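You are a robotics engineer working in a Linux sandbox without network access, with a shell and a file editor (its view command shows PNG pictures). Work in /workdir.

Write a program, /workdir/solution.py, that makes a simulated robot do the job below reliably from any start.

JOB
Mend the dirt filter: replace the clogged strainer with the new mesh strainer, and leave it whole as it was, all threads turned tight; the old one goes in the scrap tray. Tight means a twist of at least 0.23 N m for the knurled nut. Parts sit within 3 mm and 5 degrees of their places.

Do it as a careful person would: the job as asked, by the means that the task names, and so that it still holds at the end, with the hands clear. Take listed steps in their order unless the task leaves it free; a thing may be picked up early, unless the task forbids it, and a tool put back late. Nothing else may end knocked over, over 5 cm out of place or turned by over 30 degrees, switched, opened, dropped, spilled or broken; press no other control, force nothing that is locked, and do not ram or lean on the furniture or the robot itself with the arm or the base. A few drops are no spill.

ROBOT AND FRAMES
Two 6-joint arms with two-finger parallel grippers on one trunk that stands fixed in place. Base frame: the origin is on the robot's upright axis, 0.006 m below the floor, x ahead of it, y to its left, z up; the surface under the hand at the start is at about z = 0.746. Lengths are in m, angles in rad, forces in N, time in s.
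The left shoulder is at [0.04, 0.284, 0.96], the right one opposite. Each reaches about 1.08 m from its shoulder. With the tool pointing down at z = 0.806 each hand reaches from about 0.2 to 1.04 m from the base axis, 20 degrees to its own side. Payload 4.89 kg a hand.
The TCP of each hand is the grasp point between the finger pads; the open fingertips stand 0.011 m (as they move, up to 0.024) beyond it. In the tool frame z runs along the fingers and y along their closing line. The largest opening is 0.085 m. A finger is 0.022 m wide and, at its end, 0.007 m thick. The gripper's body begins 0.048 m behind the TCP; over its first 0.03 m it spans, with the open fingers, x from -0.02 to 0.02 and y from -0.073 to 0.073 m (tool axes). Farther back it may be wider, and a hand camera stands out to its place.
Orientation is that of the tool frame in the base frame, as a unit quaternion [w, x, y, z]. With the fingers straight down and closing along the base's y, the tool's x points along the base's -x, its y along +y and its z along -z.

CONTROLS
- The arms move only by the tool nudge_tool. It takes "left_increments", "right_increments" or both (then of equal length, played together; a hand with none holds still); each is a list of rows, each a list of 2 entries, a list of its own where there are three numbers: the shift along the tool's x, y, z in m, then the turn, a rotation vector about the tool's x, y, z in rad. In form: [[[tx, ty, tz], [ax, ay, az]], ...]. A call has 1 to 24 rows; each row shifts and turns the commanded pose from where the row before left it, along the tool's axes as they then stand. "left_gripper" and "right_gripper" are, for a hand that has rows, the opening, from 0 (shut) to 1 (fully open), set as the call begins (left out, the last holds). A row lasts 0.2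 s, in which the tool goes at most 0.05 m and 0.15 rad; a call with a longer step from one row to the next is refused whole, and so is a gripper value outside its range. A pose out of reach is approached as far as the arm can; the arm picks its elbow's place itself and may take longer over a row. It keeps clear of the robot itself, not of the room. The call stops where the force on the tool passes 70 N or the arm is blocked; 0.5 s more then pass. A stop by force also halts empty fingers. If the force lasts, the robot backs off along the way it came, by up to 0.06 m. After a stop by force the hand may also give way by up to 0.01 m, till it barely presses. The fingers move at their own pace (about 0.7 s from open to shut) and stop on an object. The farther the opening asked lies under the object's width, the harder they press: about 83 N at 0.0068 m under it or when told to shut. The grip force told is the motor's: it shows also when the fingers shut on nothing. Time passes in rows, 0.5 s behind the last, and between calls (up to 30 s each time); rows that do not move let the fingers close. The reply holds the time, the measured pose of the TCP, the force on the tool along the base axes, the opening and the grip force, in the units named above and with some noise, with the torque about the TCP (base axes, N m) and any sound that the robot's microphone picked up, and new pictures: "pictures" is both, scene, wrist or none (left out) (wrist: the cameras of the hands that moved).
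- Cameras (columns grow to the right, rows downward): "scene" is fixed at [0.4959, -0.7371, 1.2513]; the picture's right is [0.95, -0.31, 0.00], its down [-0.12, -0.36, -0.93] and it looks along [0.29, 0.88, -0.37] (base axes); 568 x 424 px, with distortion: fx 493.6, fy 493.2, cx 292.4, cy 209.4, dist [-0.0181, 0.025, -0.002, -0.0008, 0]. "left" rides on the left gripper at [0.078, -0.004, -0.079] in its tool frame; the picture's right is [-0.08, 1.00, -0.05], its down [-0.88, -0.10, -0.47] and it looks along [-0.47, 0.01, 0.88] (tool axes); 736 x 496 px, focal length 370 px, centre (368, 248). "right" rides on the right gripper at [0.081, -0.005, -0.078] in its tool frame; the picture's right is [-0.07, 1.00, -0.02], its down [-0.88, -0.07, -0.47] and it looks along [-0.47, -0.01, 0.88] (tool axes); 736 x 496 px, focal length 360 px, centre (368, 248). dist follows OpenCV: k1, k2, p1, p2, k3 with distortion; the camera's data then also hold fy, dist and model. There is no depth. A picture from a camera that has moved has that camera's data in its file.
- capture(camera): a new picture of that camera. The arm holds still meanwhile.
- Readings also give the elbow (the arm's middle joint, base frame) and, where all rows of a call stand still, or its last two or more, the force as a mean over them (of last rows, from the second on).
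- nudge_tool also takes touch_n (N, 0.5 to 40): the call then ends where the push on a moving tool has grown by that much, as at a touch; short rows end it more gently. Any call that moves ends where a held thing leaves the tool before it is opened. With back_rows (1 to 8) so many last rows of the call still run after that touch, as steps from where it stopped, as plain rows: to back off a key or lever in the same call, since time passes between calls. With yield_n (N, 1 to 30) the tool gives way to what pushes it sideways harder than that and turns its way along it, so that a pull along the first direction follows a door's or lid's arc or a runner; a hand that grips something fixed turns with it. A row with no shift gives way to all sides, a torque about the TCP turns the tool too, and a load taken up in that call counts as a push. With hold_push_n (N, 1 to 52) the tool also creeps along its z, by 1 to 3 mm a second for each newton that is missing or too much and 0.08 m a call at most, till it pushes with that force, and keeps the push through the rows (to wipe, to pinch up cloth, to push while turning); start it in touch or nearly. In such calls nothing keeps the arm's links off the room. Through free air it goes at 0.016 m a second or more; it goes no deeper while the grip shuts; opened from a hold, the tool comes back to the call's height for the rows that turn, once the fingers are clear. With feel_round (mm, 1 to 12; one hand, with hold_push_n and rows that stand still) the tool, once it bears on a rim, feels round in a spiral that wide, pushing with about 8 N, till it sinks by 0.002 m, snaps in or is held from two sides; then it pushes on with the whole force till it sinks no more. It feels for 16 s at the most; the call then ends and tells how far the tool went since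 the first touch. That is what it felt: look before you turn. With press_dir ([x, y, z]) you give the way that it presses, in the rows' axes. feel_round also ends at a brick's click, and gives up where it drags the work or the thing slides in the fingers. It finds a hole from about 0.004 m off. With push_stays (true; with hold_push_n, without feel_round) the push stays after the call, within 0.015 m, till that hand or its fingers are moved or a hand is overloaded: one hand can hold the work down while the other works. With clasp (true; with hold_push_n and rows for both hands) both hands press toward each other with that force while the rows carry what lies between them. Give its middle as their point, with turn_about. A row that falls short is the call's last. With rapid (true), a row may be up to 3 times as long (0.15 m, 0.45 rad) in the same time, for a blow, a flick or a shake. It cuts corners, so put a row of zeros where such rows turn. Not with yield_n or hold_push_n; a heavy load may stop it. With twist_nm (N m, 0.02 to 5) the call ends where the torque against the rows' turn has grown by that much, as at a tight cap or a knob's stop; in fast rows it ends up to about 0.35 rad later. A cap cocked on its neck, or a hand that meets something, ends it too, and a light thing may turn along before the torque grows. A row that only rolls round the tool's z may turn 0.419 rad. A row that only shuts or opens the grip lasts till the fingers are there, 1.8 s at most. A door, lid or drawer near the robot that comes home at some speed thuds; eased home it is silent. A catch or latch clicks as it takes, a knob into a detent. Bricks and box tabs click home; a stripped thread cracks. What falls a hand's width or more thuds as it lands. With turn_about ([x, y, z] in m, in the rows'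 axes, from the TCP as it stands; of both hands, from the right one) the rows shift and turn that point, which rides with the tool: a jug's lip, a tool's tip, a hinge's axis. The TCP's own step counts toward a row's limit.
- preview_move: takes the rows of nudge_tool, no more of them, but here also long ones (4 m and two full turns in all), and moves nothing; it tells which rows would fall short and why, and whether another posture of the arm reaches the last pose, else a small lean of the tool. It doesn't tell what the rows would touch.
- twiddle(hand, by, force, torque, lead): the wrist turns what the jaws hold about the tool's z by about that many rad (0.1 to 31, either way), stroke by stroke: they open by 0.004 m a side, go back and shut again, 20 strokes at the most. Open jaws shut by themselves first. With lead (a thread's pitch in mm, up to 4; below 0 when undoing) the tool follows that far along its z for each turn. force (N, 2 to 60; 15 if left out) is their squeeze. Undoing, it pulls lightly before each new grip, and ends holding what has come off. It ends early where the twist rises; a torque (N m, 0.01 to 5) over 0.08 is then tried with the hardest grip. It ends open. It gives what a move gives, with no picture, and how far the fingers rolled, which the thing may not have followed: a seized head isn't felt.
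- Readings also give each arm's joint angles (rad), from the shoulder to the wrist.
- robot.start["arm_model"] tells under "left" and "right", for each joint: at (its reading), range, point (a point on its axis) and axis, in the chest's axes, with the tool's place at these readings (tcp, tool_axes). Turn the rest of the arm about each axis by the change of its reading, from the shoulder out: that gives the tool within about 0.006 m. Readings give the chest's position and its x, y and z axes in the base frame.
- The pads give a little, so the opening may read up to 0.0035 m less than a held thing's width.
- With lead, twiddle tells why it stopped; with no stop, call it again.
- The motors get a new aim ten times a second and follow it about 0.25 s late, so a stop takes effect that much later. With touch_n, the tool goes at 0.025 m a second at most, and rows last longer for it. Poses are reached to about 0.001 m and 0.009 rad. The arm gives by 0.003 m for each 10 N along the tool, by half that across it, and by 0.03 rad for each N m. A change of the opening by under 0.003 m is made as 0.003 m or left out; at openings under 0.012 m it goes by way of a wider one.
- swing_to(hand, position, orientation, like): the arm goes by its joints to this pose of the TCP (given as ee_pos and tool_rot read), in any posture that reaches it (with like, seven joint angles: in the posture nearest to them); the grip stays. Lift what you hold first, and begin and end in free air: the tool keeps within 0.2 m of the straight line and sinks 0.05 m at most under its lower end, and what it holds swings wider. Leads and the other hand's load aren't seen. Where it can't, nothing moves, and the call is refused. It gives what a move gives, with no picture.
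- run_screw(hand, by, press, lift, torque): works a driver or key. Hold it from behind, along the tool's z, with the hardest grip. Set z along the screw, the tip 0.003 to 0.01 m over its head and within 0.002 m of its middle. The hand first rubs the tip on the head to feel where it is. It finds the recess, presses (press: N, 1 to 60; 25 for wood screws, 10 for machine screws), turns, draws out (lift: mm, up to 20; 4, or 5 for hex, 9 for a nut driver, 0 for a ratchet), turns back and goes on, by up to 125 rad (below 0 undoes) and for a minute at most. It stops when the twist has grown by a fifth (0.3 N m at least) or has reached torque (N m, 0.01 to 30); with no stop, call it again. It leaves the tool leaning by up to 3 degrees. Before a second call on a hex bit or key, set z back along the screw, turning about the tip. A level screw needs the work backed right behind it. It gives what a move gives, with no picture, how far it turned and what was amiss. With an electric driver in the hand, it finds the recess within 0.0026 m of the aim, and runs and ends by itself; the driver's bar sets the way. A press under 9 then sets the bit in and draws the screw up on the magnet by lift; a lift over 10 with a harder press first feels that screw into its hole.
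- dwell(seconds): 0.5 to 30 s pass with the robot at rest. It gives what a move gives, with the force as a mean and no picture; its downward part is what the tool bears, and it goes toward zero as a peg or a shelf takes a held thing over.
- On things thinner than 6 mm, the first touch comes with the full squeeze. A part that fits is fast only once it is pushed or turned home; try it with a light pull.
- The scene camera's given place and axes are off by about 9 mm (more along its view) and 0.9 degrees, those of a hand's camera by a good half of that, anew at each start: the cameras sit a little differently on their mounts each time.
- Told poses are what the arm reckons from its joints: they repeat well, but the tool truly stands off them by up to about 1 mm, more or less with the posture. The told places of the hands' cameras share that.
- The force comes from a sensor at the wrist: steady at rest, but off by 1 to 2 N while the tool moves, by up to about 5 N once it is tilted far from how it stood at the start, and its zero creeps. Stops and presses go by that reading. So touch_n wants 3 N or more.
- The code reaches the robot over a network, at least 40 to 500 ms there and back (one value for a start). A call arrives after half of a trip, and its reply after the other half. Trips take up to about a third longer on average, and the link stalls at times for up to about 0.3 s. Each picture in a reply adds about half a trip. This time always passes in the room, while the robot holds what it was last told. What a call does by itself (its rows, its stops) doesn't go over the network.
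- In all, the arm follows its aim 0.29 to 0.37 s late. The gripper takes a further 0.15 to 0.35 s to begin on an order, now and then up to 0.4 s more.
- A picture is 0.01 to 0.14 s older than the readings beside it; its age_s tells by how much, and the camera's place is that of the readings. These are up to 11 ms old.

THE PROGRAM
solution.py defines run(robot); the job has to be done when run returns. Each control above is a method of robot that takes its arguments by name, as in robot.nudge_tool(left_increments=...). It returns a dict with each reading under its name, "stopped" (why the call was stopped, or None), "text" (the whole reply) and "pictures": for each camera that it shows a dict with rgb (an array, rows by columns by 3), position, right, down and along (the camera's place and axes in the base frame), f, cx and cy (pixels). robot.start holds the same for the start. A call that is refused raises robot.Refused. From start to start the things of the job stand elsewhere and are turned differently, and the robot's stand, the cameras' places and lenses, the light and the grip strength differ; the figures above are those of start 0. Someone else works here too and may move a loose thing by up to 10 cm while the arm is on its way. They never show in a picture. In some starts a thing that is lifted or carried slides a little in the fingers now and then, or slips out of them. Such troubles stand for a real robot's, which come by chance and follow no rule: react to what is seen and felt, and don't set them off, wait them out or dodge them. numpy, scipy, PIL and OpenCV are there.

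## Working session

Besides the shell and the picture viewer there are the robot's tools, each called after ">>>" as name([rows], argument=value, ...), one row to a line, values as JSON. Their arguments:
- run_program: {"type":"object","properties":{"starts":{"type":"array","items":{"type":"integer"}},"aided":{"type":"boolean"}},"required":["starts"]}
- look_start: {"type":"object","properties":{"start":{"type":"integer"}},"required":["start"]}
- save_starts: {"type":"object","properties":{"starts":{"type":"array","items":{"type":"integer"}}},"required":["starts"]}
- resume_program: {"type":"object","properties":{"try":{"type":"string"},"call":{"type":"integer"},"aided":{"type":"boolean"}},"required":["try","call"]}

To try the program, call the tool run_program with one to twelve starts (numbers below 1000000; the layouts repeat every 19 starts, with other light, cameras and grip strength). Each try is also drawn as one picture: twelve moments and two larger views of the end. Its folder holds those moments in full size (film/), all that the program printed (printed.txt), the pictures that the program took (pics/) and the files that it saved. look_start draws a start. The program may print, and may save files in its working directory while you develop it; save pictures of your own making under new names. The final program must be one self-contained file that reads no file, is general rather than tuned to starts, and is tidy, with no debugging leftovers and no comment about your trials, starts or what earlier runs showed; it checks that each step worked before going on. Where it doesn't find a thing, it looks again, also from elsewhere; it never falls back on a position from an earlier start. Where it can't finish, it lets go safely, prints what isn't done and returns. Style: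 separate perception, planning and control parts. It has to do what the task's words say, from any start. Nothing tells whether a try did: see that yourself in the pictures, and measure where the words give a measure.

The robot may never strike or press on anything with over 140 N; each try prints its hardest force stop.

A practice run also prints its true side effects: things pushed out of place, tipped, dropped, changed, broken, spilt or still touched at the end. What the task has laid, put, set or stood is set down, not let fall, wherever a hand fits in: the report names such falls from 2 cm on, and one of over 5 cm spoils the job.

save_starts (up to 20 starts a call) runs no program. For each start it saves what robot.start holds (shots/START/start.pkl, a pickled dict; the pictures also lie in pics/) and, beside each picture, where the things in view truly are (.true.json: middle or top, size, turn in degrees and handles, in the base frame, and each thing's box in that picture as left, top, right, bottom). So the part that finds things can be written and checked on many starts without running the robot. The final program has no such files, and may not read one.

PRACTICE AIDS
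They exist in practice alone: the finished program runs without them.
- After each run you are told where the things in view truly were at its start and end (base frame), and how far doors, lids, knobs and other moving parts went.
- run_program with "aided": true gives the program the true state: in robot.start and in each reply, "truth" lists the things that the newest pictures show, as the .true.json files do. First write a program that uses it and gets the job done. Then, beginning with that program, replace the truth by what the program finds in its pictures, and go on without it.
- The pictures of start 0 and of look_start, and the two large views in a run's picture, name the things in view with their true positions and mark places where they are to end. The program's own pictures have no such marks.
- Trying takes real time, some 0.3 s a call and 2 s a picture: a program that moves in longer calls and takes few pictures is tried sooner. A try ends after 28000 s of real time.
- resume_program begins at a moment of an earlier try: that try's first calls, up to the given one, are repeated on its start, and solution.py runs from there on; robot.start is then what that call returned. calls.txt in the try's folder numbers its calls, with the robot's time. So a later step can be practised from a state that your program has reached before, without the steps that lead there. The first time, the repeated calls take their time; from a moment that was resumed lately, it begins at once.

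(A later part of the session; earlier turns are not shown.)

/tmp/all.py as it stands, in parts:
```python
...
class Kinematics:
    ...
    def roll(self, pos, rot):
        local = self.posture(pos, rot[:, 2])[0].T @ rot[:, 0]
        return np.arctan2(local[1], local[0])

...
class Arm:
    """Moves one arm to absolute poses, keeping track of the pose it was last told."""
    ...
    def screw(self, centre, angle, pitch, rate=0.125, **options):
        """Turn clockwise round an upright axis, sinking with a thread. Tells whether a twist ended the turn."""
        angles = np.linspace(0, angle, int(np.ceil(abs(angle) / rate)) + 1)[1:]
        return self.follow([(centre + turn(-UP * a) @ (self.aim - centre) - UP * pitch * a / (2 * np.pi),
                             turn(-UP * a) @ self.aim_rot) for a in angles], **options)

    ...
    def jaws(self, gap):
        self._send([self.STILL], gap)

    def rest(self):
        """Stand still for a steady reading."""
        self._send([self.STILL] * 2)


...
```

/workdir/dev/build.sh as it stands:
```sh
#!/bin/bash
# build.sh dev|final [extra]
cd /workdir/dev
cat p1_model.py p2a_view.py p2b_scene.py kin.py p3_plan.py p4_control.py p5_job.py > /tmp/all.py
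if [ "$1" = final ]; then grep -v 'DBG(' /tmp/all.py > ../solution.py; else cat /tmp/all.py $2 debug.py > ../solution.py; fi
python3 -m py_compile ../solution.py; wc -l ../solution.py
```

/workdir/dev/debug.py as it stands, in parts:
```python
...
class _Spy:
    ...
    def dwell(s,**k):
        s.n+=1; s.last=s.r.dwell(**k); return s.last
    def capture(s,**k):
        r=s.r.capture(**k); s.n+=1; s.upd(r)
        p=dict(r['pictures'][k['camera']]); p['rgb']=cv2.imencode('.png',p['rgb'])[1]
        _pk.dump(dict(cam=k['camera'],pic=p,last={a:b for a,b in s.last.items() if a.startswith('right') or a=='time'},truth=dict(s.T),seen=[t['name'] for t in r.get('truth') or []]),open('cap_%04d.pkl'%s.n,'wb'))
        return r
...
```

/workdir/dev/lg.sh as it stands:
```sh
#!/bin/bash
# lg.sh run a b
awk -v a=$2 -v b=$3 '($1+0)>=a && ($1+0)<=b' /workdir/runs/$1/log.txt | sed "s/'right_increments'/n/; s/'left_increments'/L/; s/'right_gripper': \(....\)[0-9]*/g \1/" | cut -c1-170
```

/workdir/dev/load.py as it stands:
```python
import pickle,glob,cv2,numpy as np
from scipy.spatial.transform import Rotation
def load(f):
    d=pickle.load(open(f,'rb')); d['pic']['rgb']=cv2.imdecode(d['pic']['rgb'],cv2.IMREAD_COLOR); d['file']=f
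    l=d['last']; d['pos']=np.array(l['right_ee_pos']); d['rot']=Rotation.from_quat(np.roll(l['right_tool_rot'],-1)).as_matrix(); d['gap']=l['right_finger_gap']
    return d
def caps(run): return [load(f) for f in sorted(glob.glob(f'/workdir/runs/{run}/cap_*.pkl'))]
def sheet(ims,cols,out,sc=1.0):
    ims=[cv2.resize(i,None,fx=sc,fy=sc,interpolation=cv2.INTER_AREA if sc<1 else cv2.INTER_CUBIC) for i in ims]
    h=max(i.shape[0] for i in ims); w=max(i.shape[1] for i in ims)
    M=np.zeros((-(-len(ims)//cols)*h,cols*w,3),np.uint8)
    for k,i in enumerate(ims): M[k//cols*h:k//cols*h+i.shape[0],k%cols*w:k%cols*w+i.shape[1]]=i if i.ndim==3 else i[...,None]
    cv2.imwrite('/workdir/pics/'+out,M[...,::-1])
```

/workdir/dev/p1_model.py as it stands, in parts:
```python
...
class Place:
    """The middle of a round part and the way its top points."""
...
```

```bash
cd /workdir/runs && cat > ../dev/dg.sh <<'EOF'
#!/bin/bash
# dg.sh run [grep]
sed 's/np.float64//g; s/Place(middle=array//; s/axis=array//; s/  */ /g; s/\(\.[0-9][0-9][0-9]\)[0-9]*/\1/g' /workdir/runs/$1/dbg.txt | grep -E "${2:-.}" | cut -c1-${3:-150}
EOF
chmod +x ../dev/dg.sh; ../dev/dg.sh 031_start21 | grep -v unscrew | tail -n +7; echo; ../dev/dg.sh 031_start0 'JUMP|!!|SLID|search|closer|stroke|tighten|thread|felt'
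```

```text
[68 133s] on rod nut -0.022 0.886 ERR [-0.5 0. 0.9] tilt 0/0
[72 142s] felt nut -5.967
[158 350s] JUMP knurled nut since 68 [0.633, -0.093, 0.909] -> [0.633, -0.093, 0.916] 0
[158 350s] hold nut [ 0.4 0.4 16.4] 0.69 seen [-1.188 -0.247 1.281] 0.033 0.033 53 ERR [-0.5 0. 0.8] tilt 0/0
[163 358s] in hand nut [-0.178 0.094 0.367] 0.403 0.952 ERR [-0.4 -0.6 0.9] tilt 0/0
[165 362s] set down nut [ 0.896 0.198 -0.030] [ 0.758 -0.092 0.759]
[174 381s] felt bowl -0.048
[185 401s] on rod bowl -0.070 0.623 ERR [-0.5 0. 8.4] tilt 0/0
[194 414s] hold bowl [-0.7 -0.3 25.7] 0.62 seen [-0.9 0.2 1.8] -0.002 0.059 52.7 ERR [-0.6 0. 8.5] tilt 0/0
[198 422s] SLID bowl [-0.447 0.215 0.793] 0.796 0.752 ERR [ 0.6 -0. 8.7] tilt 0/1
[200 426s] set down bowl [0.204 0.429 0.895] [ 0.492 -0.092 0.803]
[215 452s] on rod insert 0.351 0.859 ERR [-0.5 0. 0.9] tilt 0/0
[222 461s] hold insert [ 0.2 -0. 23.5] 0.7 seen [-0.791 0.061 1.471] -0.005 0.025 58.3 ERR [-0.5 -0.1 0.5] tilt 0/0
[231 470s] on rod old strainer -0.785 0.911 ERR [-0.5 0. 0.6] tilt 0/0
[234 476s] SLID insert [-0.511 -0.421 0.462] 0.319 1.0 ERR [-0.1 0.1 0.7] tilt 0/0
[236 480s] set down insert [-0.072 0.627 -0.409] [ 0.757 -0.192 0.762]
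[251 507s] on rod old strainer -0.600 0.851 ERR [-0.5 0. 0.8] tilt 0/0
[258 516s] hold old strainer [ 0.3 -0.1 41.5] 0.57 seen [-0.668 0.075 0.297] 0.029 0.037 49.3 ERR [-0.8 -0.4 1.4] tilt 0/0
[262 525s] in hand old strainer [0.009 0.140 0.438] 0.385 0.883 ERR [-0.3 0. 1.5] tilt 0/0
[264 528s] set down old strainer [1.6 0.4 0.4] [0.634 0.134 0.787]
[280 549s] in tray 0.944 -0.048 ERR [ 0.5 -0.2 0.8] tilt 0/0
[286 558s] approach new strainer 0.899 ERR [-0.1 -0.4 0.8] tilt 0/0
[289 561s] approach new strainer 0.806 ERR [-0.4 -0.5 0.8] tilt 0/0
[292 565s] approach new strainer 0.670 ERR [-0.7 -0.7 0.8] tilt 0/0
[298 572s] hold new strainer [-0.1 -0.3 42.3] 0.65 seen [-0.388 -0.055 0.027] 0.029 0.038 52.9 ERR [-0.6 -1.1 0.8] tilt 0/0
[305 582s] in hand new strainer [0.326 0.249 0.165] 0.194 0.884 ERR [-1. -0.9 0.9] tilt 0/0
[311 595s] push new strainer 0.1 [ 0.054 -0.014] [ 0.7 -0.7 0.5]
[323 618s] on rod new strainer 0.664 0.806 ERR [-0.5 0. 2. ] tilt 0/0
[327 625s] felt new strainer -0.052
[333 634s] approach insert 0.905 ERR [-0.2 -0.4 1.7] tilt 0/0
[336 639s] approach insert 0.888 ERR [-0.5 -0.5 1.7] tilt 0/0
[339 643s] approach insert 0.813 ERR [-0.5 -0.5 1.7] tilt 0/0
[345 649s] hold insert [-0.4 -0.2 24.1] 0.93 seen [-1.2 0.1 1.6] -0.004 0.025 58.4 ERR [-0.4 -0.4 1.7] tilt 0/0
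[350 656s] SLID insert [0.031 0.089 0.635] 0.108 0.986 ERR [0. 0. 0.9] tilt 0/0
[353 659s] in hand insert [-0.047 -0.031 -0.067] 0.034 0.986 ERR [0. 0. 0.9] tilt 0/0
[355 665s] push insert -0.4 [-0.303 0.312] [ 1.2 -0.2 0.5]
[367 688s] on rod insert 0.390 0.823 ERR [0.5 0. 0.9] tilt 0/0
[371 698s] felt insert -6.514
[377 705s] approach bowl 0.646 ERR [ 0.2 -0.1 8.9] tilt 0/0
[380 708s] approach bowl 0.673 ERR [ 0.2 -0.1 8.9] tilt 0/0
[383 712s] approach bowl 0.538 ERR [ 0.2 -0. 8.9] tilt 0/0
[388 718s] hold bowl [ 0. 0.1 25.4] 0.59 seen [-1. 0.1 1.8] -0.002 0.059 52.5 ERR [-0. 0.3 8.9] tilt 0/0
[393 726s] in hand bowl [ 0.117 -0.275 0.123] 0.001 0.804 ERR [-0.1 0.3 8.4] tilt 0/0
[396 736s] push bowl 0.2 [-0.321 -0.017] [ 0.7 -0.6 -2.5]
[408 759s] on rod bowl 0.079 0.659 ERR [0.5 0. 8.6] tilt 0/0
[412 766s] felt bowl 0.1
[418 775s] approach nut 0.904 ERR [-0.4 -0.2 1.5] tilt 0/0
[421 781s] approach nut 0.888 ERR [-0.5 -0.3 1.5] tilt 0/0
[424 784s] approach nut 0.872 ERR [-0.6 -0.7 1.5] tilt 0/0
[431 792s] hold nut [-0.4 0.1 17.7] 0.9 seen [-1.9 0.2 1.8] 0.048 0.033 58.5 ERR [-0.6 -0.3 1.5] tilt 0/0
[437 804s] SLID nut [ 1.024 -0.027 -1.145] 1.046 0.853 ERR [ 0.7 -0. 2. ] tilt 1/0
[440 807s] SLID nut [-0.556 -0.001 0.535] 0.244 0.897 ERR [ 1. -0.4 1.6] tilt 0/1
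[446 813s] in hand nut [ 0.104 -0.009 -0.136] 0.186 0.878 ERR [ 1. -0.3 1.7] tilt 0/1
[451 819s] push nut 0.3 [0.622 0.105] [ 2.2 -0.5 -0.2]
[454 831s] thread 0.006 2.803 [ 1.4 -0.7 -0.5]
[464 856s] stroke 5.2 False 2.8 [ 1.7 -0.1 -2.9] -0.01
[470 876s] stroke 4.1 False 2.8 [ 1.1 -0.2 -3.5] 0.01
[479 900s] stroke 2.8 False 2.8 [ 1.3 -0.8 -3.8] -0.03
[487 930s] stroke 1.6 False 2.801 [ 1.2 -0.7 -0.5] 0.02
[495 958s] stroke 0.8 True 2.394 [ 0.9 -0.1 -1.2] -0.04
[533 1002s] tighten 29 0.1 [0.59 0.06 0.41]
[538 1009s] stroke 0.7 True -2.794 [ 1.5 -0.4 -0.7] -0.14
[576 1051s] tighten 29 0.29 [-0.02 0.25 0.25]
[582 1060s] stroke 0.7 True -2.769 [ 1.6 -0.3 -1.8] -0.4
[619 1102s] tighten 29 0.45 [-0.01 0.22 0.34]
[624 1110s] stroke 0.7 True -2.68 [ 2.1 0.1 -1.2] -0.37
[662 1153s] tighten 29 0.5 [-0.19 0.25 0.63]
[667 1161s] stroke 0.7 True -2.785 [ 1.6 -0.3 -1.4] -0.46
[686 1184s] tighten 10 -0.05 [-0.42 0.15 0.82]
[695 1200s] on rod nut 0.042 0.882 ERR [-0.5 0. 0.9] tilt 0/0

[43 63s] search new strainer ([ 0.689, -0.219, 0.776]), ([0.004, 0.022, 0.999])) 0.512
[54 116s] closer new strainer ([ 0.689, -0.218, 0.776]), ([0.003, 0.002, 1. ])) 0.660 ERR [-0.3 -0.2 -1.1] tilt 0/0
[73 175s] felt nut -4.004
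[129 324s] JUMP knurled nut since 69 [0.774, 0.0, 0.906] -> [0.774, 0.0, 0.913] 0
[134 332s] SLID nut [-0.133 -0.419 0.441] 0.079 0.885 ERR [ 0. 0.8 -0.2] tilt 0/0
[145 353s] felt bowl 0.283
[168 391s] SLID bowl [-1.123 -0.111 0.038] 0.817 0.745 ERR [1.1 0.6 7.7] tilt 1/0
[233 485s] !! call [0.769, -0.002, 0.915] stopped in row 5 (right hand): the held thing left the tool; the commanded pose is now the None []
[305 592s] SLID new strainer [-0.602 -0.113 0.665] 0.654 0.908 ERR [ 0.8 0.4 -0.6] tilt 1/0
[333 641s] felt new strainer -4.504
[382 713s] felt insert -0.035
[409 745s] SLID bowl [ 0.451 -0.411 0.090] 0.193 0.746 ERR [-0.1 -0.7 7.4] tilt 0/0
[415 750s] SLID bowl [ 0.482 0.140 -0.491] 0.514 0.801 ERR [-0.3 -0.6 7.7] tilt 1/0
[441 796s] felt bowl -0.1
[470 835s] SLID nut [-0.118 0.062 0.494] 0.464 0.914 ERR [-0.5 0.1 -0.7] tilt 1/0
[476 840s] SLID nut [-0.450 0.326 0.737] 0.405 0.933 ERR [-1. -0.5 -0.6] tilt 0/0
[487 859s] thread 0.004 2.801 [-1.4 -3. 0.1]
[499 884s] stroke 3 False 2.8 [-5.4 -1.8 -0.3] 0.03
[510 916s] stroke 1.9 False 2.8 [-1.9 0.1 -0.5] 0.04
[518 944s] stroke 0.4 False 2.8 [-1.1 0.4 -2.3] -0.02
[526 972s] stroke -0.8 False 2.8 [-0.1 -0.3 -0.7] -0.02
[533 996s] stroke -1.2 True 1.663 [-1.8 0.3 -0.8] -0.19
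[561 1026s] tighten 16 0.02 [-0.69 -0.25 0.53]
```

```bash
cd /workdir/runs && ../dev/lg.sh 031_start21 492 548 | awk 'NR<14 || NR%3==0' | cut -c1-140; ../dev/lg.sh 031_start21 667 688 | cut -c1-140; ../dev/dg.sh 031_start0 | sed -n '/^\[2[2-6]/p'
```

```text
492 t944.2 p[0.6328, -0.0927, 0.93] f[2.4, -0.4, -0.9] tz0.01 gap0.0337 41.0 {'twist_nm': 0.2, n: 24} off [-0.3 -0.3 -0.6] [-0.  0.  5.] | 
493 t950.7 p[0.6331, -0.093, 0.9296] f[1.4, 0.0, -2.2] tz-0.01 gap0.0337 41.0 {'twist_nm': 0.2, n: 24} off [-0.6  0.  -0.7] [-2. -2.  3.] | 
494 t956.4 p[0.6327, -0.0928, 0.9293] f[0.2, -0.3, -1.7] tz0.01 gap0.0337 41.0 {'twist_nm': 0.2, n: 24} off [-0.2 -0.2 -0.8] [ 1. -2. -2.] |
495 t957.9 p[0.6328, -0.0926, 0.9294] f[0.9, -0.1, -1.2] tz-0.04 gap0.0331 40.2 {'twist_nm': 0.2, n: 8} off [0. 0. 0.] [0. 0. 0.] | stopped 
496 t960.2 p[0.6328, -0.0927, 0.9284] f[1.5, -0.5, -0.7] tz-0.02 gap0.0464 0.1 {n: 1, g 0.53} off [0.  0.1 1. ] [-2. -1. -3.] | 
497 t962.4 p[0.6328, -0.0926, 0.9283] f[1.1, -0.7, -1.2] tz-0.03 gap0.0464 0.0 {n: 6} off [0.  0.  1.1] [ 2. -1. -8.] | 
498 t963.4 p[0.632, -0.0933, 0.9283] f[1.5, -0.5, -1.2] tz-0.01 gap0.0464 0.6 {n: 1} off [0.5 0.3 1.4] [-1.  4. -7.] | 
499 t964.4 p[0.632, -0.0933, 0.9284] f[1.8, -0.2, -1.3] tz-0.01 gap0.0464 0.1 {n: 1} off [0.8 0.5 1.3] [-1.  1. -7.] | 
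500 t965.4 p[0.6325, -0.0926, 0.9283] f[1.8, -0.3, -1.3] tz-0.01 gap0.0464 0.1 {n: 1} off [ 0.5 -0.   1.4] [-1.  0. -7.] | 
501 t967.8 p[0.6326, -0.0928, 0.9283] f[1.6, -0.9, -1.3] tz0.32 gap0.034 89.6 {n: 1, g 0.30} off [0.4 0.2 1.4] [-2. -4. -7.] | 
502 t969.0 p[0.6326, -0.0928, 0.9282] f[2.2, -1.1, -1.2] tz0.1 gap0.034 89.6 {n: 2} off [0.4 0.2 1.5] [-2. -4. -7.] | 
503 t970.0 p[0.6326, -0.0928, 0.9282] f[1.9, -0.3, -1.1] tz0.43 gap0.034 89.3 {n: 1} off [0.4 0.2 1.5] [-11.  -5. -15.] | 
504 t971.9 p[0.6326, -0.0928, 0.9283] f[2.0, -0.6, -1.3] tz-0.17 gap0.034 89.4 {n: 1} off [0.4 0.2 1.4] [-11.  -5. -11.] | 
506 t973.9 p[0.6326, -0.0928, 0.9285] f[1.1, 0.6, -1.3] tz0.18 gap0.034 89.2 {n: 1} off [0.4 0.2 1.2] [-11.  -7.  -5.] | 
509 t976.9 p[0.6326, -0.0928, 0.9288] f[1.2, 0.4, -1.5] tz0.08 gap0.0337 89.3 {n: 1} off [0.4 0.2 0.9] [-3. -7. -8.] | 
512 t979.8 p[0.6327, -0.093, 0.9291] f[1.4, -0.5, -1.3] tz0.37 gap0.0337 88.5 {n: 1} off [0.3 0.3 0.6] [  8. -10.  -8.] | 
515 t983.7 p[0.6326, -0.093, 0.9291] f[1.4, 0.0, -1.2] tz0.1 gap0.0337 87.0 {n: 1} off [0.4 0.3 0.6] [  1. -12.  -4.] | 
518 t986.7 p[0.6326, -0.0929, 0.929] f[1.5, 0.0, -1.0] tz0.06 gap0.0331 85.4 {n: 1} off [0.4 0.2 0.7] [  5. -11.   2.] | 
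521 t989.6 p[0.6325, -0.0929, 0.929] f[1.2, -0.6, -0.8] tz-0.01 gap0.0331 83.6 {n: 1} off [0.5 0.2 0.7] [  1. -11.  -2.] | 
524 t992.8 p[0.6323, -0.093, 0.929] f[1.0, -1.2, -0.5] tz0.2 gap0.0328 83.2 {n: 1} off [0.7 0.3 0.7] [ 4. -7. -8.] | 
527 t995.7 p[0.6322, -0.093, 0.9289] f[1.2, -1.1, -1.1] tz0.51 gap0.0328 82.6 {n: 1} off [0.8 0.2 0.8] [ -5.  -9. -12.] | 
530 t998.9 p[0.6322, -0.0929, 0.9288] f[1.7, 1.0, -0.9] tz0.15 gap0.0328 82.5 {n: 2} off [0.7 0.1 0.9] [ -3. -11.  -6.] | 
533 t1002.1 p[0.6322, -0.093, 0.9288] f[-0.9, 0.4, -1.2] tz0.41 gap0.0328 83.1 {n: 1} off [0.7 0.2 0.9] [  7.  -9. -16.] | 
536 t1006.9 p[0.6325, -0.0932, 0.9289] f[2.0, -0.6, -1.4] tz-0.01 gap0.0461 0.0 {n: 1} off [-0.   0.2  0.8] [-6. -8.  3.] | 
539 t1010.6 p[0.6324, -0.093, 0.929] f[1.4, -0.6, -0.8] tz0.01 gap0.0464 0.1 {n: 1, g 0.53} off [0. 0. 0.] [-0.  0. -8.] | 
542 t1014.9 p[0.632, -0.0928, 0.9296] f[2.0, -0.2, -1.1] tz-0.02 gap0.0464 0.1 {n: 1} off [ 0.8 -0.3  0.1] [-0.  0. -3.] | 
545 t1019.1 p[0.6325, -0.0929, 0.9299] f[-0.6, -2.2, -0.8] tz-0.22 gap0.034 89.6 {n: 1, g 0.30} off [ 0.1  0.1 -0.2] [ 2. -4. -5.] | 
548 t1022.3 p[0.6325, -0.0929, 0.9298] f[1.7, 0.7, -1.7] tz0.35 gap0.034 90.1 {n: 1} off [ 0.1  0.1 -0.1] [-12.  -4. -21.] | 
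667 t1160.6 p[0.6325, -0.0929, 0.9297] f[1.6, -0.3, -1.4] tz-0.46 gap0.034 44.2 {'twist_nm': 0.2, n: 24} off [0. 0. 0.] [0. 0. 0.] | stopped
668 t1162.2 p[0.6324, -0.0928, 0.9297] f[1.7, -0.3, -0.7] tz-0.02 gap0.0461 0.0 {n: 1, g 0.53} off [ 0.1 -0.1  0. ] [ -0.   0. -12.] | 
669 t1164.4 p[0.6323, -0.0929, 0.9297] f[1.2, -1.0, -1.3] tz-0.01 gap0.0461 0.1 {n: 7} off [0.2 0.  0. ] [-2.  3. -3.] | 
670 t1165.3 p[0.6324, -0.0929, 0.9298] f[1.4, -0.9, -1.3] tz-0.03 gap0.0461 0.1 {n: 1} off [ 0.1 -0.1 -0.1] [-0.  2. -1.] | 
671 t1167.8 p[0.6323, -0.0929, 0.9298] f[2.2, -1.3, -1.1] tz-0.58 gap0.0331 88.6 {n: 1, g 0.30} off [ 0.2 -0.1 -0.1] [-1.  3.  5.] | 
672 t1169.0 p[0.6323, -0.0929, 0.9297] f[2.1, -1.4, -1.0] tz-0.54 gap0.0331 88.3 {n: 2} off [ 0.2 -0.1 -0. ] [-5. -5. 11.] | 
673 t1170.0 p[0.6323, -0.0929, 0.9297] f[0.6, -0.5, -0.9] tz-0.35 gap0.0331 88.6 {n: 1} off [ 0.2 -0.1 -0. ] [ -8. -11.   3.] | 
674 t1171.0 p[0.6323, -0.0929, 0.9296] f[1.5, -0.7, -1.0] tz0.21 gap0.0331 87.9 {n: 1} off [ 0.2 -0.1  0.1] [ 0. -5. -2.] | 
675 t1172.0 p[0.6323, -0.093, 0.9296] f[1.9, -1.1, -1.0] tz0.25 gap0.0328 87.5 {n: 1} off [0.2 0.  0.1] [-3. -7. -4.] | 
676 t1173.0 p[0.6322, -0.093, 0.9296] f[0.9, -0.2, -0.8] tz0.22 gap0.0328 88.0 {n: 1} off [0.3 0.  0.1] [-6. -6. -8.] | 
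677 t1174.0 p[0.6321, -0.093, 0.9295] f[1.8, -1.6, -1.1] tz0.28 gap0.0328 86.9 {n: 1} off [0.4 0.  0.2] [  4.  -6. -12.] | 
678 t1175.0 p[0.6321, -0.093, 0.9294] f[1.4, -0.4, -1.4] tz0.57 gap0.0328 87.3 {n: 1} off [0.4 0.  0.3] [-12.  -7. -14.] | 
679 t1176.2 p[0.632, -0.093, 0.9294] f[1.1, -0.9, -1.0] tz0.42 gap0.0328 87.7 {n: 2} off [0.5 0.  0.3] [-11.  -5. -10.] | 
680 t1177.1 p[0.6321, -0.093, 0.9294] f[1.6, 0.0, -0.8] tz0.27 gap0.0328 87.5 {n: 1} off [0.4 0.  0.3] [ -8. -10. -16.] | 
681 t1178.1 p[0.632, -0.093, 0.9293] f[1.0, -1.7, -0.6] tz0.4 gap0.0328 86.9 {n: 1} off [0.5 0.  0.4] [ 10. -10. -20.] | 
682 t1179.1 p[0.6321, -0.0929, 0.9295] f[1.0, -2.3, -0.8] tz0.43 gap0.0328 87.2 {n: 1} off [ 0.4 -0.1  0.2] [  6.  -9. -24.] | 
683 t1180.1 p[0.632, -0.0929, 0.9294] f[1.1, -2.5, -1.3] tz0.58 gap0.0328 87.6 {n: 1} off [ 0.5 -0.1  0.3] [ -4.  -4. -23.] | 
684 t1181.3 p[0.632, -0.0929, 0.9294] f[0.9, -0.1, -0.4] tz0.43 gap0.0328 87.8 {n: 2} off [ 0.5 -0.1  0.3] [-11.  -5. -17.] | 
685 t1182.3 p[0.632, -0.0929, 0.9294] f[1.8, -1.4, -0.9] tz0.78 gap0.0331 87.6 {n: 1} off [ 0.5 -0.1  0.3] [ 11.  -7. -23.] | 
686 t1183.5 p[0.632, -0.0929, 0.9294] f[2.1, 0.3, -1.4] tz0.82 gap0.0331 88.2 {n: 2} off [ 0.5 -0.1  0.3] [-12.  -7. -17.] | 
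687 t1184.7 p[0.6318, -0.0933, 0.9303] f[1.2, -0.6, -0.9] tz-0.03 gap0.0461 0.2 {n: 1, g 0.53} off [ 0.7  0.3 -0.6] [ 5. -7.  1.] | 
688 t1185.7 p[0.6322, -0.0929, 0.9371] f[1.5, -0.7, -1.3] tz-0.03 gap0.0461 0.1 {n: 1} off [ 0.3 -0.1 -0.7] [ 5. -7.  1.] | 
[223 473s] on rod old strainer -0.819 0.798 ERR [-0.2 -0. -0.8] tilt 0/0
[232 483s] hold old strainer [ 7.8 -0.2 41.9] 0.61 seen [0.185 0.086 0.095] -0.280 0.037 32.8 ERR [ 0.1 -0.6 0.1] tilt 0/0
[233 485s] !! call [0.769, -0.002, 0.915] stopped in row 5 (right hand): the held thing left the tool; the commanded pose is now the None []
[241 503s] on rod old strainer -1.11 0.789 ERR [-0.2 -0. -1.1] tilt 0/0
[252 523s] on rod old strainer -0.708 0.734 ERR [-0.2 -0. -0.6] tilt 0/0
[258 530s] hold old strainer [ 7.8 -0.2 41.9] 0.58 seen [0.193 0.047 0.267] -0.276 0.037 32.2 ERR [ 0.2 -0.2 0.1] tilt 0/0
[262 539s] in hand old strainer [ 0.058 -0.015 0.064 ] 0.047 0.909 ERR [ 0.4 -0.4 0.6] tilt 0/0
[264 543s] set down old strainer [0.565 0.460 0.367] [0.758 0.212 0.782]
```

```bash
cd /workdir/runs && ../dev/lg.sh 031_start0 531 563 | cut -c1-135; python3 - <<'EOF'
import sys; sys.path.insert(0,'/workdir/dev')
from load import *
d=load(sorted(glob.glob('/workdir/runs/031_start0/cap_*.pkl'))[-1]); print(d['truth']['knurled nut'])
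EOF
```

```text
531 t986.0 p[0.7738, 0.0001, 0.9261] f[-0.8, 0.0, -2.7] tz-0.02 gap0.0336 31.1 {'twist_nm': 0.2, n: 24} off [ 0.  -0.1 -0.5] [-3.  0. -
532 t992.3 p[0.7736, 0.0001, 0.9261] f[-1.5, -0.4, -3.0] tz0.01 gap0.0336 30.9 {'twist_nm': 0.2, n: 24} off [ 0.2 -0.1 -0.9] [-2.  2. -
533 t996.4 p[0.7736, 0.0003, 0.926] f[-1.8, 0.3, -0.8] tz-0.19 gap0.0336 30.7 {'twist_nm': 0.2, n: 24} off [0. 0. 0.] [0. 0. 0.] | stop
534 t998.5 p[0.7738, 0.0003, 0.9239] f[-1.0, 0.5, -0.2] tz0.0 gap0.0468 0.1 {n: 1, g 0.54} off [-0.2  0.   2.1] [ 0. -0. -1.] | 
535 t1000.2 p[0.7739, 0.0002, 0.9239] f[-0.8, 0.0, -0.5] tz0.0 gap0.0468 0.2 {n: 5} off [-0.3  0.1  1.5] [-4. -2. -6.] | 
536 t1001.1 p[0.7737, 0.0002, 0.9249] f[-1.0, -0.2, -0.9] tz0.0 gap0.0468 0.0 {n: 1} off [ 0.1 -0.2  1.2] [-4. -1. -7.] | 
537 t1003.2 p[0.7738, 0.0001, 0.925] f[0.2, -0.3, -0.7] tz-0.28 gap0.0332 72.5 {n: 1, g 0.30} off [ 0.  -0.1  1.1] [-2. -0. -5.] | 
538 t1004.3 p[0.7738, 0.0001, 0.9249] f[-0.9, 1.6, -0.7] tz0.02 gap0.0332 71.9 {n: 2} off [ 0.  -0.1  1.2] [ 5. -0.  0.] | 
539 t1005.2 p[0.7738, 0.0001, 0.9249] f[-1.5, 0.5, -0.9] tz0.41 gap0.0332 72.0 {n: 1} off [ 0.  -0.1  1.2] [15. 11. -6.] | 
540 t1006.0 p[0.7738, 0.0001, 0.9248] f[-0.6, -1.2, -0.1] tz0.04 gap0.0332 72.2 {n: 1} off [ 0.  -0.1  1.3] [ 2. 11. -8.] | 
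541 t1006.9 p[0.7738, 0.0001, 0.9248] f[-0.5, -1.3, -0.6] tz0.33 gap0.0332 72.2 {n: 1} off [ 0.  -0.1  1.2] [ 4.  5. -5.] | 
542 t1007.8 p[0.7738, 0.0001, 0.9247] f[-0.5, -0.9, 0.5] tz0.06 gap0.0328 71.9 {n: 1} off [ 0.  -0.1  1.3] [-17.  -1.  -7.] | 
543 t1008.7 p[0.7738, 0.0001, 0.9247] f[-1.3, -0.6, -0.6] tz0.45 gap0.0328 72.0 {n: 1} off [ 0.  -0.1  1. ] [-13.  -1.  -9.] | 
544 t1009.6 p[0.7738, 0.0001, 0.9246] f[-0.4, 0.2, -0.4] tz0.02 gap0.0328 71.8 {n: 1} off [ 0.  -0.1  1.1] [-14.  -3. -11.] | 
545 t1010.5 p[0.7739, 0.0001, 0.9246] f[-0.7, -1.4, -0.3] tz0.38 gap0.0328 71.6 {n: 1} off [-0.1 -0.1  1.1] [12. -3. -8.] | 
546 t1011.3 p[0.7739, 0.0001, 0.9245] f[-0.3, 1.5, -0.6] tz0.42 gap0.0332 71.8 {n: 1} off [-0.1 -0.1  1.2] [-18.  -3.  -8.] | 
547 t1012.2 p[0.7739, 0.0001, 0.9245] f[-0.2, 0.0, -0.2] tz0.1 gap0.0332 71.8 {n: 1} off [-0.1 -0.1  1.2] [ 10.   5. -12.] | 
548 t1013.1 p[0.7739, 0.0001, 0.9244] f[-1.0, -1.5, 0.7] tz0.39 gap0.0332 71.5 {n: 1} off [-0.1 -0.1  1.3] [10.  3. -9.] | 
549 t1014.0 p[0.7739, 0.0001, 0.9244] f[-1.2, -1.8, 0.9] tz0.16 gap0.0332 71.5 {n: 1} off [-0.1 -0.1  1. ] [  7.   2. -13.] | 
550 t1014.9 p[0.7739, 0.0001, 0.9244] f[-1.6, -2.3, 0.4] tz0.54 gap0.0332 72.3 {n: 1} off [-0.1 -0.1  0.9] [  6.   2. -11.] | 
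551 t1016.0 p[0.7737, 0.0002, 0.9243] f[-0.1, 1.4, -0.4] tz0.26 gap0.0332 72.1 {n: 2} off [ 0.1 -0.2  1. ] [-14.   4.  -3.] | 
552 t1016.8 p[0.7737, 0.0002, 0.9243] f[-0.3, 0.6, -0.5] tz0.72 gap0.0332 72.6 {n: 1} off [ 0.1 -0.2  1. ] [ 21.   2. -11.] | 
553 t1017.9 p[0.7737, 0.0002, 0.9242] f[-1.0, 0.2, 0.3] tz-0.07 gap0.0332 72.7 {n: 2} off [ 0.1 -0.2  1.1] [ -3.   3. -10.] | 
554 t1018.9 p[0.7737, 0.0002, 0.9243] f[-0.6, -0.5, -0.3] tz0.64 gap0.0332 71.9 {n: 1} off [ 0.1 -0.2  1. ] [ 15.   3. -12.] | 
555 t1020.0 p[0.7737, 0.0002, 0.9243] f[-1.0, 0.4, -0.4] tz0.13 gap0.0332 72.0 {n: 2} off [ 0.1 -0.2  1. ] [-16.   3.  -6.] | 
556 t1021.0 p[0.7736, 0.0002, 0.9243] f[-0.8, -0.8, -0.1] tz0.73 gap0.0332 72.3 {n: 1} off [ 0.2 -0.2  1. ] [ 18.   7. -14.] | 
557 t1022.1 p[0.7736, 0.0002, 0.9243] f[0.0, 1.5, -0.6] tz0.31 gap0.0332 72.3 {n: 2} off [ 0.2 -0.2  1. ] [-14.   4. -10.] | 
558 t1023.1 p[0.7736, 0.0002, 0.9243] f[-0.7, -1.5, -0.3] tz0.75 gap0.0332 72.5 {n: 1} off [ 0.2 -0.2  1. ] [ 22.   5. -10.] | 
559 t1024.2 p[0.7736, 0.0002, 0.9243] f[-1.1, -2.7, -0.7] tz0.25 gap0.0332 72.8 {n: 2} off [ 0.2 -0.2  1. ] [-22.   4. -10.] | 
560 t1025.1 p[0.7736, 0.0002, 0.9243] f[0.0, 0.2, -0.4] tz0.74 gap0.0332 72.8 {n: 1} off [ 0.2 -0.2  1. ] [-24.   4. -18.] | 
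561 t1026.2 p[0.7736, 0.0002, 0.9243] f[0.0, 1.3, -0.5] tz0.53 gap0.0332 72.7 {n: 2} off [ 0.2 -0.2  1. ] [-14.   4. -14.] | 
562 t1027.6 p[0.7736, 0.0002, 0.9243] f[-0.6, -0.5, -0.8] tz-0.02 gap0.046 0.0 {n: 1, g 0.54} off [ 0.2 -0.2  1. ] [13.  5.  4.] | 
563 t1028.5 p[0.7736, 0.0002, 0.9327] f[-0.3, -0.2, -1.0] tz-0.01 gap0.046 0.0 {n: 1} off [ 0.2 -0.2  0.3] [6. 5. 4.] | 
{'name': 'knurled nut', 'centre': [0.774, 0.0, 0.906], 'size': [0.034, 0.034, 0.017], 'yaw': 28.0, 'tilt': 0, 'foot_top_z': [0.897, 0.914], 'n': 574, 'held': False}
```

```bash
cd /workdir/dev && cat > x_e.py <<'EOF'

def run(robot):
    arm=Arm(robot,'right'); c=arm.pos.copy()
    for i in range(22):
        arm.screw(c,0.035,0.0); t=[]
        for k in range(4):
            arm.rest(); t.append(arm.torque[2])
        if i%3==0: SPY.capture(camera='right')
        print(i,'roll %.1f'%np.degrees(arm.kin.roll(arm.pos,arm.rot)),np.array(t),arm.squeeze,SPY.T['knurled nut']['yaw'] if i%3==0 else '')
        if np.mean(t)>1.0: break
    arm.jaws(0.046); SPY.capture(camera='right'); print(SPY.T['knurled nut']['yaw'])
    print(robot.dwell(seconds=1)['text'])
EOF
./build.sh dev x_e.py; sed -n '495,496p' ../runs/031_start21/calls.txt | cut -c1-150
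```

```text
1900 ../solution.py
495 957.9 s nudge_tool
496 960.2 s nudge_tool
```

>>> resume_program(try="031_start21", call=495, aided=true)

```text
start 21: the program ran to its end; ended at 1093 s after 121 calls; force stops 0; side effects: the hand isn't clear of df magnet; picture: runs/032_start21/film.png
truly, at the start (base frame, m): mesh strainer middle [0.515, -0.237, 0.782], turned -13.0 degrees; filter bowl middle [0.633, -0.093, 0.841], turned -95.0 degrees; magnet ring middle [0.633, -0.093, 0.893], turned -95.0 degrees; knurled nut middle [0.633, -0.093, 0.909], turned -95.0 degrees; scrap tray top [0.628, 0.135, 0.754], turned -92.0 degrees
truly, at the end (base frame, m): mesh strainer middle [0.633, -0.093, 0.828], turned -15.0 degrees; filter bowl middle [0.632, -0.093, 0.841], turned -91.0 degrees; magnet ring middle [0.633, -0.093, 0.893], turned -91.0 degrees; knurled nut middle [0.633, -0.093, 0.909], turned -106.0 degrees; clogged strainer middle [0.634, 0.135, 0.786], turned -89.0 degrees; scrap tray top [0.628, 0.135, 0.754], turned -92.0 degrees; scrap tray middle [0.628, 0.135, 0.766], turned -92.0 degrees; leaflet middle [0.96, -0.116, 0.885], turned -87.0 degrees
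0 roll 138.5 [0.19 0.13 0.27 0.26] 39.3 -102.0
1 roll 140.2 [0.42 0.45 0.23 0.14] 39.2 
2 roll 142.5 [0.49 0.25 0.19 0.09] 39.8 
3 roll 144.3 [0.48 0.14 0.33 0.06] 41.1 -104.0
4 roll 146.5 [0.23 0.18 0.03 0.29] 42.0 
5 roll 148.5 [ 0.23  0.29  0.04 -0.04] 42.6 
6 roll 150.5 [0.15 0.   0.04 0.27] 42.9 -105.0
7 roll 152.7 [0.09 0.1  0.13 0.08] 43.8 
8 roll 154.7 [ 0.12 -0.07  0.04  0.18] 43.1 
9 roll 156.8 [ 0.05 -0.04 -0.16 -0.04] 42.6 -105.0
10 roll 159.0 [ 0.1  -0.16 -0.17 -0.03] 41.9 
11 roll 160.9 [ 0.08  0.07 -0.24 -0.13] 40.6 
12 roll 163.4 [ 0.   -0.2  -0.34 -0.25] 39.3 -105.0
13 roll 165.2 [-0.1  -0.17 -0.13 -0.13] 36.9 
14 roll 166.8 [-0.05  0.03  0.08  0.08] 36.3 
15 roll 168.5 [0.14 0.31 0.04 0.02] 36.1 -105.0
16 roll 170.3 [0.28 0.28 0.22 0.43] 37.1 
17 roll 172.3 [0.29 0.25 0.28 0.1 ] 39.2 
18 roll 174.5 [0.27 0.34 0.35 0.09] 40.2 -106.0
19 roll 175.1 [0.19 0.28 0.09 0.32] 40.3 
20 roll 175.0 [0.37 0.21 0.02 0.33] 40.8 
21 roll 175.1 [0.2  0.06 0.24 0.34] 40.6 -106.0
-106.0
time: 1093.4
left_ee_pos: [0.42, 0.5799, 1.1603]
left_tool_rot: [-0.002, -0.245, 0.969, 0.001]
left_force: [1.6, 0.0, 0.4]
left_mean force: [1.21, -0.22, 0.1]
left_torque: [-0.01, 0.24, -0.02]
left_finger_gap: 0.0851
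left_grip_force: 0.1
left_joint angles: [-0.763, -0.283, 0.0, 1.766, 1.48, 1.574, -0.267]
left_elbow: [-0.021, 0.3329, 1.3681]
right_ee_pos: [0.6323, -0.0932, 0.9281]
right_tool_rot: [-0.006, 0.98, 0.197, -0.003]
right_force: [0.7, -0.6, -1.0]
right_mean force: [0.78, -0.45, -1.12]
right_torque: [0.07, 0.11, -0.02]
right_finger_gap: 0.0455
right_grip_force: 0.5
right_joint angles: [0.309, 0.468, 0.0, 1.548, 2.011, 1.559, 3.054]
right_elbow: [0.2409, -0.355, 1.3391]
chest position: [-0.0, -0.0001, 0.9597]
chest axes: [[1.0, 0.0, 0.0], [0.0, 1.0, 0.0], [0.0, 0.0, 1.0]]
```

>>> resume_program(try="031_start0", call=533, aided=true)

```text
start 0: the program ran to its end; ended at 1118 s after 121 calls; force stops 0; side effects: the hand isn't clear of df magnet; picture: runs/033_start0/film.png
truly, at the start (base frame, m): mesh strainer middle [0.69, -0.218, 0.778], turned 155.0 degrees; filter bowl middle [0.774, 0.0, 0.837], turned -81.0 degrees; magnet ring middle [0.774, 0.0, 0.89], turned -81.0 degrees; knurled nut middle [0.774, 0.0, 0.906], turned -81.0 degrees; scrap tray top [0.757, 0.212, 0.75], turned -71.0 degrees; scrap tray middle [0.757, 0.212, 0.761], turned -71.0 degrees
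truly, at the end (base frame, m): mesh strainer middle [0.774, 0.0, 0.825], turned 166.0 degrees; filter bowl middle [0.774, 0.0, 0.837], turned -81.0 degrees; magnet ring middle [0.774, 0.0, 0.89], turned -84.0 degrees; knurled nut middle [0.774, 0.0, 0.906], turned 27.0 degrees; clogged strainer middle [0.759, 0.213, 0.782], turned -84.0 degrees; scrap tray top [0.757, 0.212, 0.75], turned -71.0 degrees; scrap tray middle [0.757, 0.212, 0.761], turned -71.0 degrees; leaflet middle [1.089, -0.043, 0.884], turned -94.0 degrees
0 roll 96.8 [0.3  0.23 0.22 0.22] 29.6 34.0
1 roll 98.4 [0.42 0.29 0.25 0.22] 29.9 
2 roll 100.7 [0.36 0.27 0.28 0.16] 30.4 
3 roll 102.8 [0.46 0.25 0.25 0.16] 31.8 31.0
4 roll 104.7 [0.46 0.28 0.24 0.14] 32.6 
5 roll 106.8 [0.31 0.21 0.19 0.11] 32.5 
6 roll 108.7 [0.28 0.2  0.16 0.12] 33.4 30.0
7 roll 110.9 [0.31 0.18 0.19 0.12] 33.6 
8 roll 112.9 [0.21 0.1  0.05 0.08] 33.6 
9 roll 114.9 [0.27 0.14 0.05 0.04] 33.1 30.0
10 roll 117.0 [ 0.17  0.08 -0.06 -0.01] 32.6 
11 roll 119.0 [ 0.13  0.06  0.   -0.05] 31.6 
12 roll 121.3 [ 0.06 -0.03 -0.06 -0.07] 30.0 30.0
13 roll 123.5 [-0.11 -0.2  -0.11 -0.1 ] 28.4 
14 roll 125.0 [ 0.15 -0.01  0.05 -0.09] 27.1 
15 roll 126.8 [0.38 0.31 0.08 0.04] 26.9 30.0
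16 roll 128.7 [0.63 0.4  0.19 0.41] 27.6 
17 roll 130.8 [0.55 0.26 0.29 0.39] 29.1 
18 roll 132.8 [0.24 0.19 0.22 0.31] 29.9 28.0
19 roll 134.9 [0.33 0.17 0.1  0.05] 30.7 
20 roll 136.8 [0.45 0.25 0.14 0.14] 31.8 
21 roll 139.1 [0.32 0.3  0.32 0.26] 32.6 27.0
27.0
time: 1118.1
left_ee_pos: [0.4201, 0.58, 1.1603]
left_tool_rot: [-0.001, -0.249, 0.969, 0.001]
left_force: [-0.3, 0.5, 0.3]
left_mean force: [-0.37, 0.47, 0.19]
left_torque: [-0.09, -0.08, 0.0]
left_finger_gap: 0.0853
left_grip_force: 0.0
left_joint angles: [-0.764, -0.284, 0.0, 1.768, 1.482, 1.573, -0.262]
left_elbow: [-0.0209, 0.3319, 1.3681]
right_ee_pos: [0.7737, 0.0006, 0.9238]
right_tool_rot: [0.001, 0.857, 0.516, -0.001]
right_force: [-0.7, 0.0, -0.3]
right_mean force: [-0.81, -0.07, -0.41]
right_torque: [0.01, -0.11, 0.01]
right_finger_gap: 0.046
right_grip_force: 0.0
right_joint angles: [0.37, 0.892, 0.0, 0.834, 1.724, 1.571, 2.428]
right_elbow: [0.3659, -0.2937, 1.2268]
chest position: [0.0001, -0.0, 0.9602]
chest axes: [[1.0, 0.0, 0.0], [0.0, 1.0, 0.0], [0.0, 0.0, 1.0]]
```

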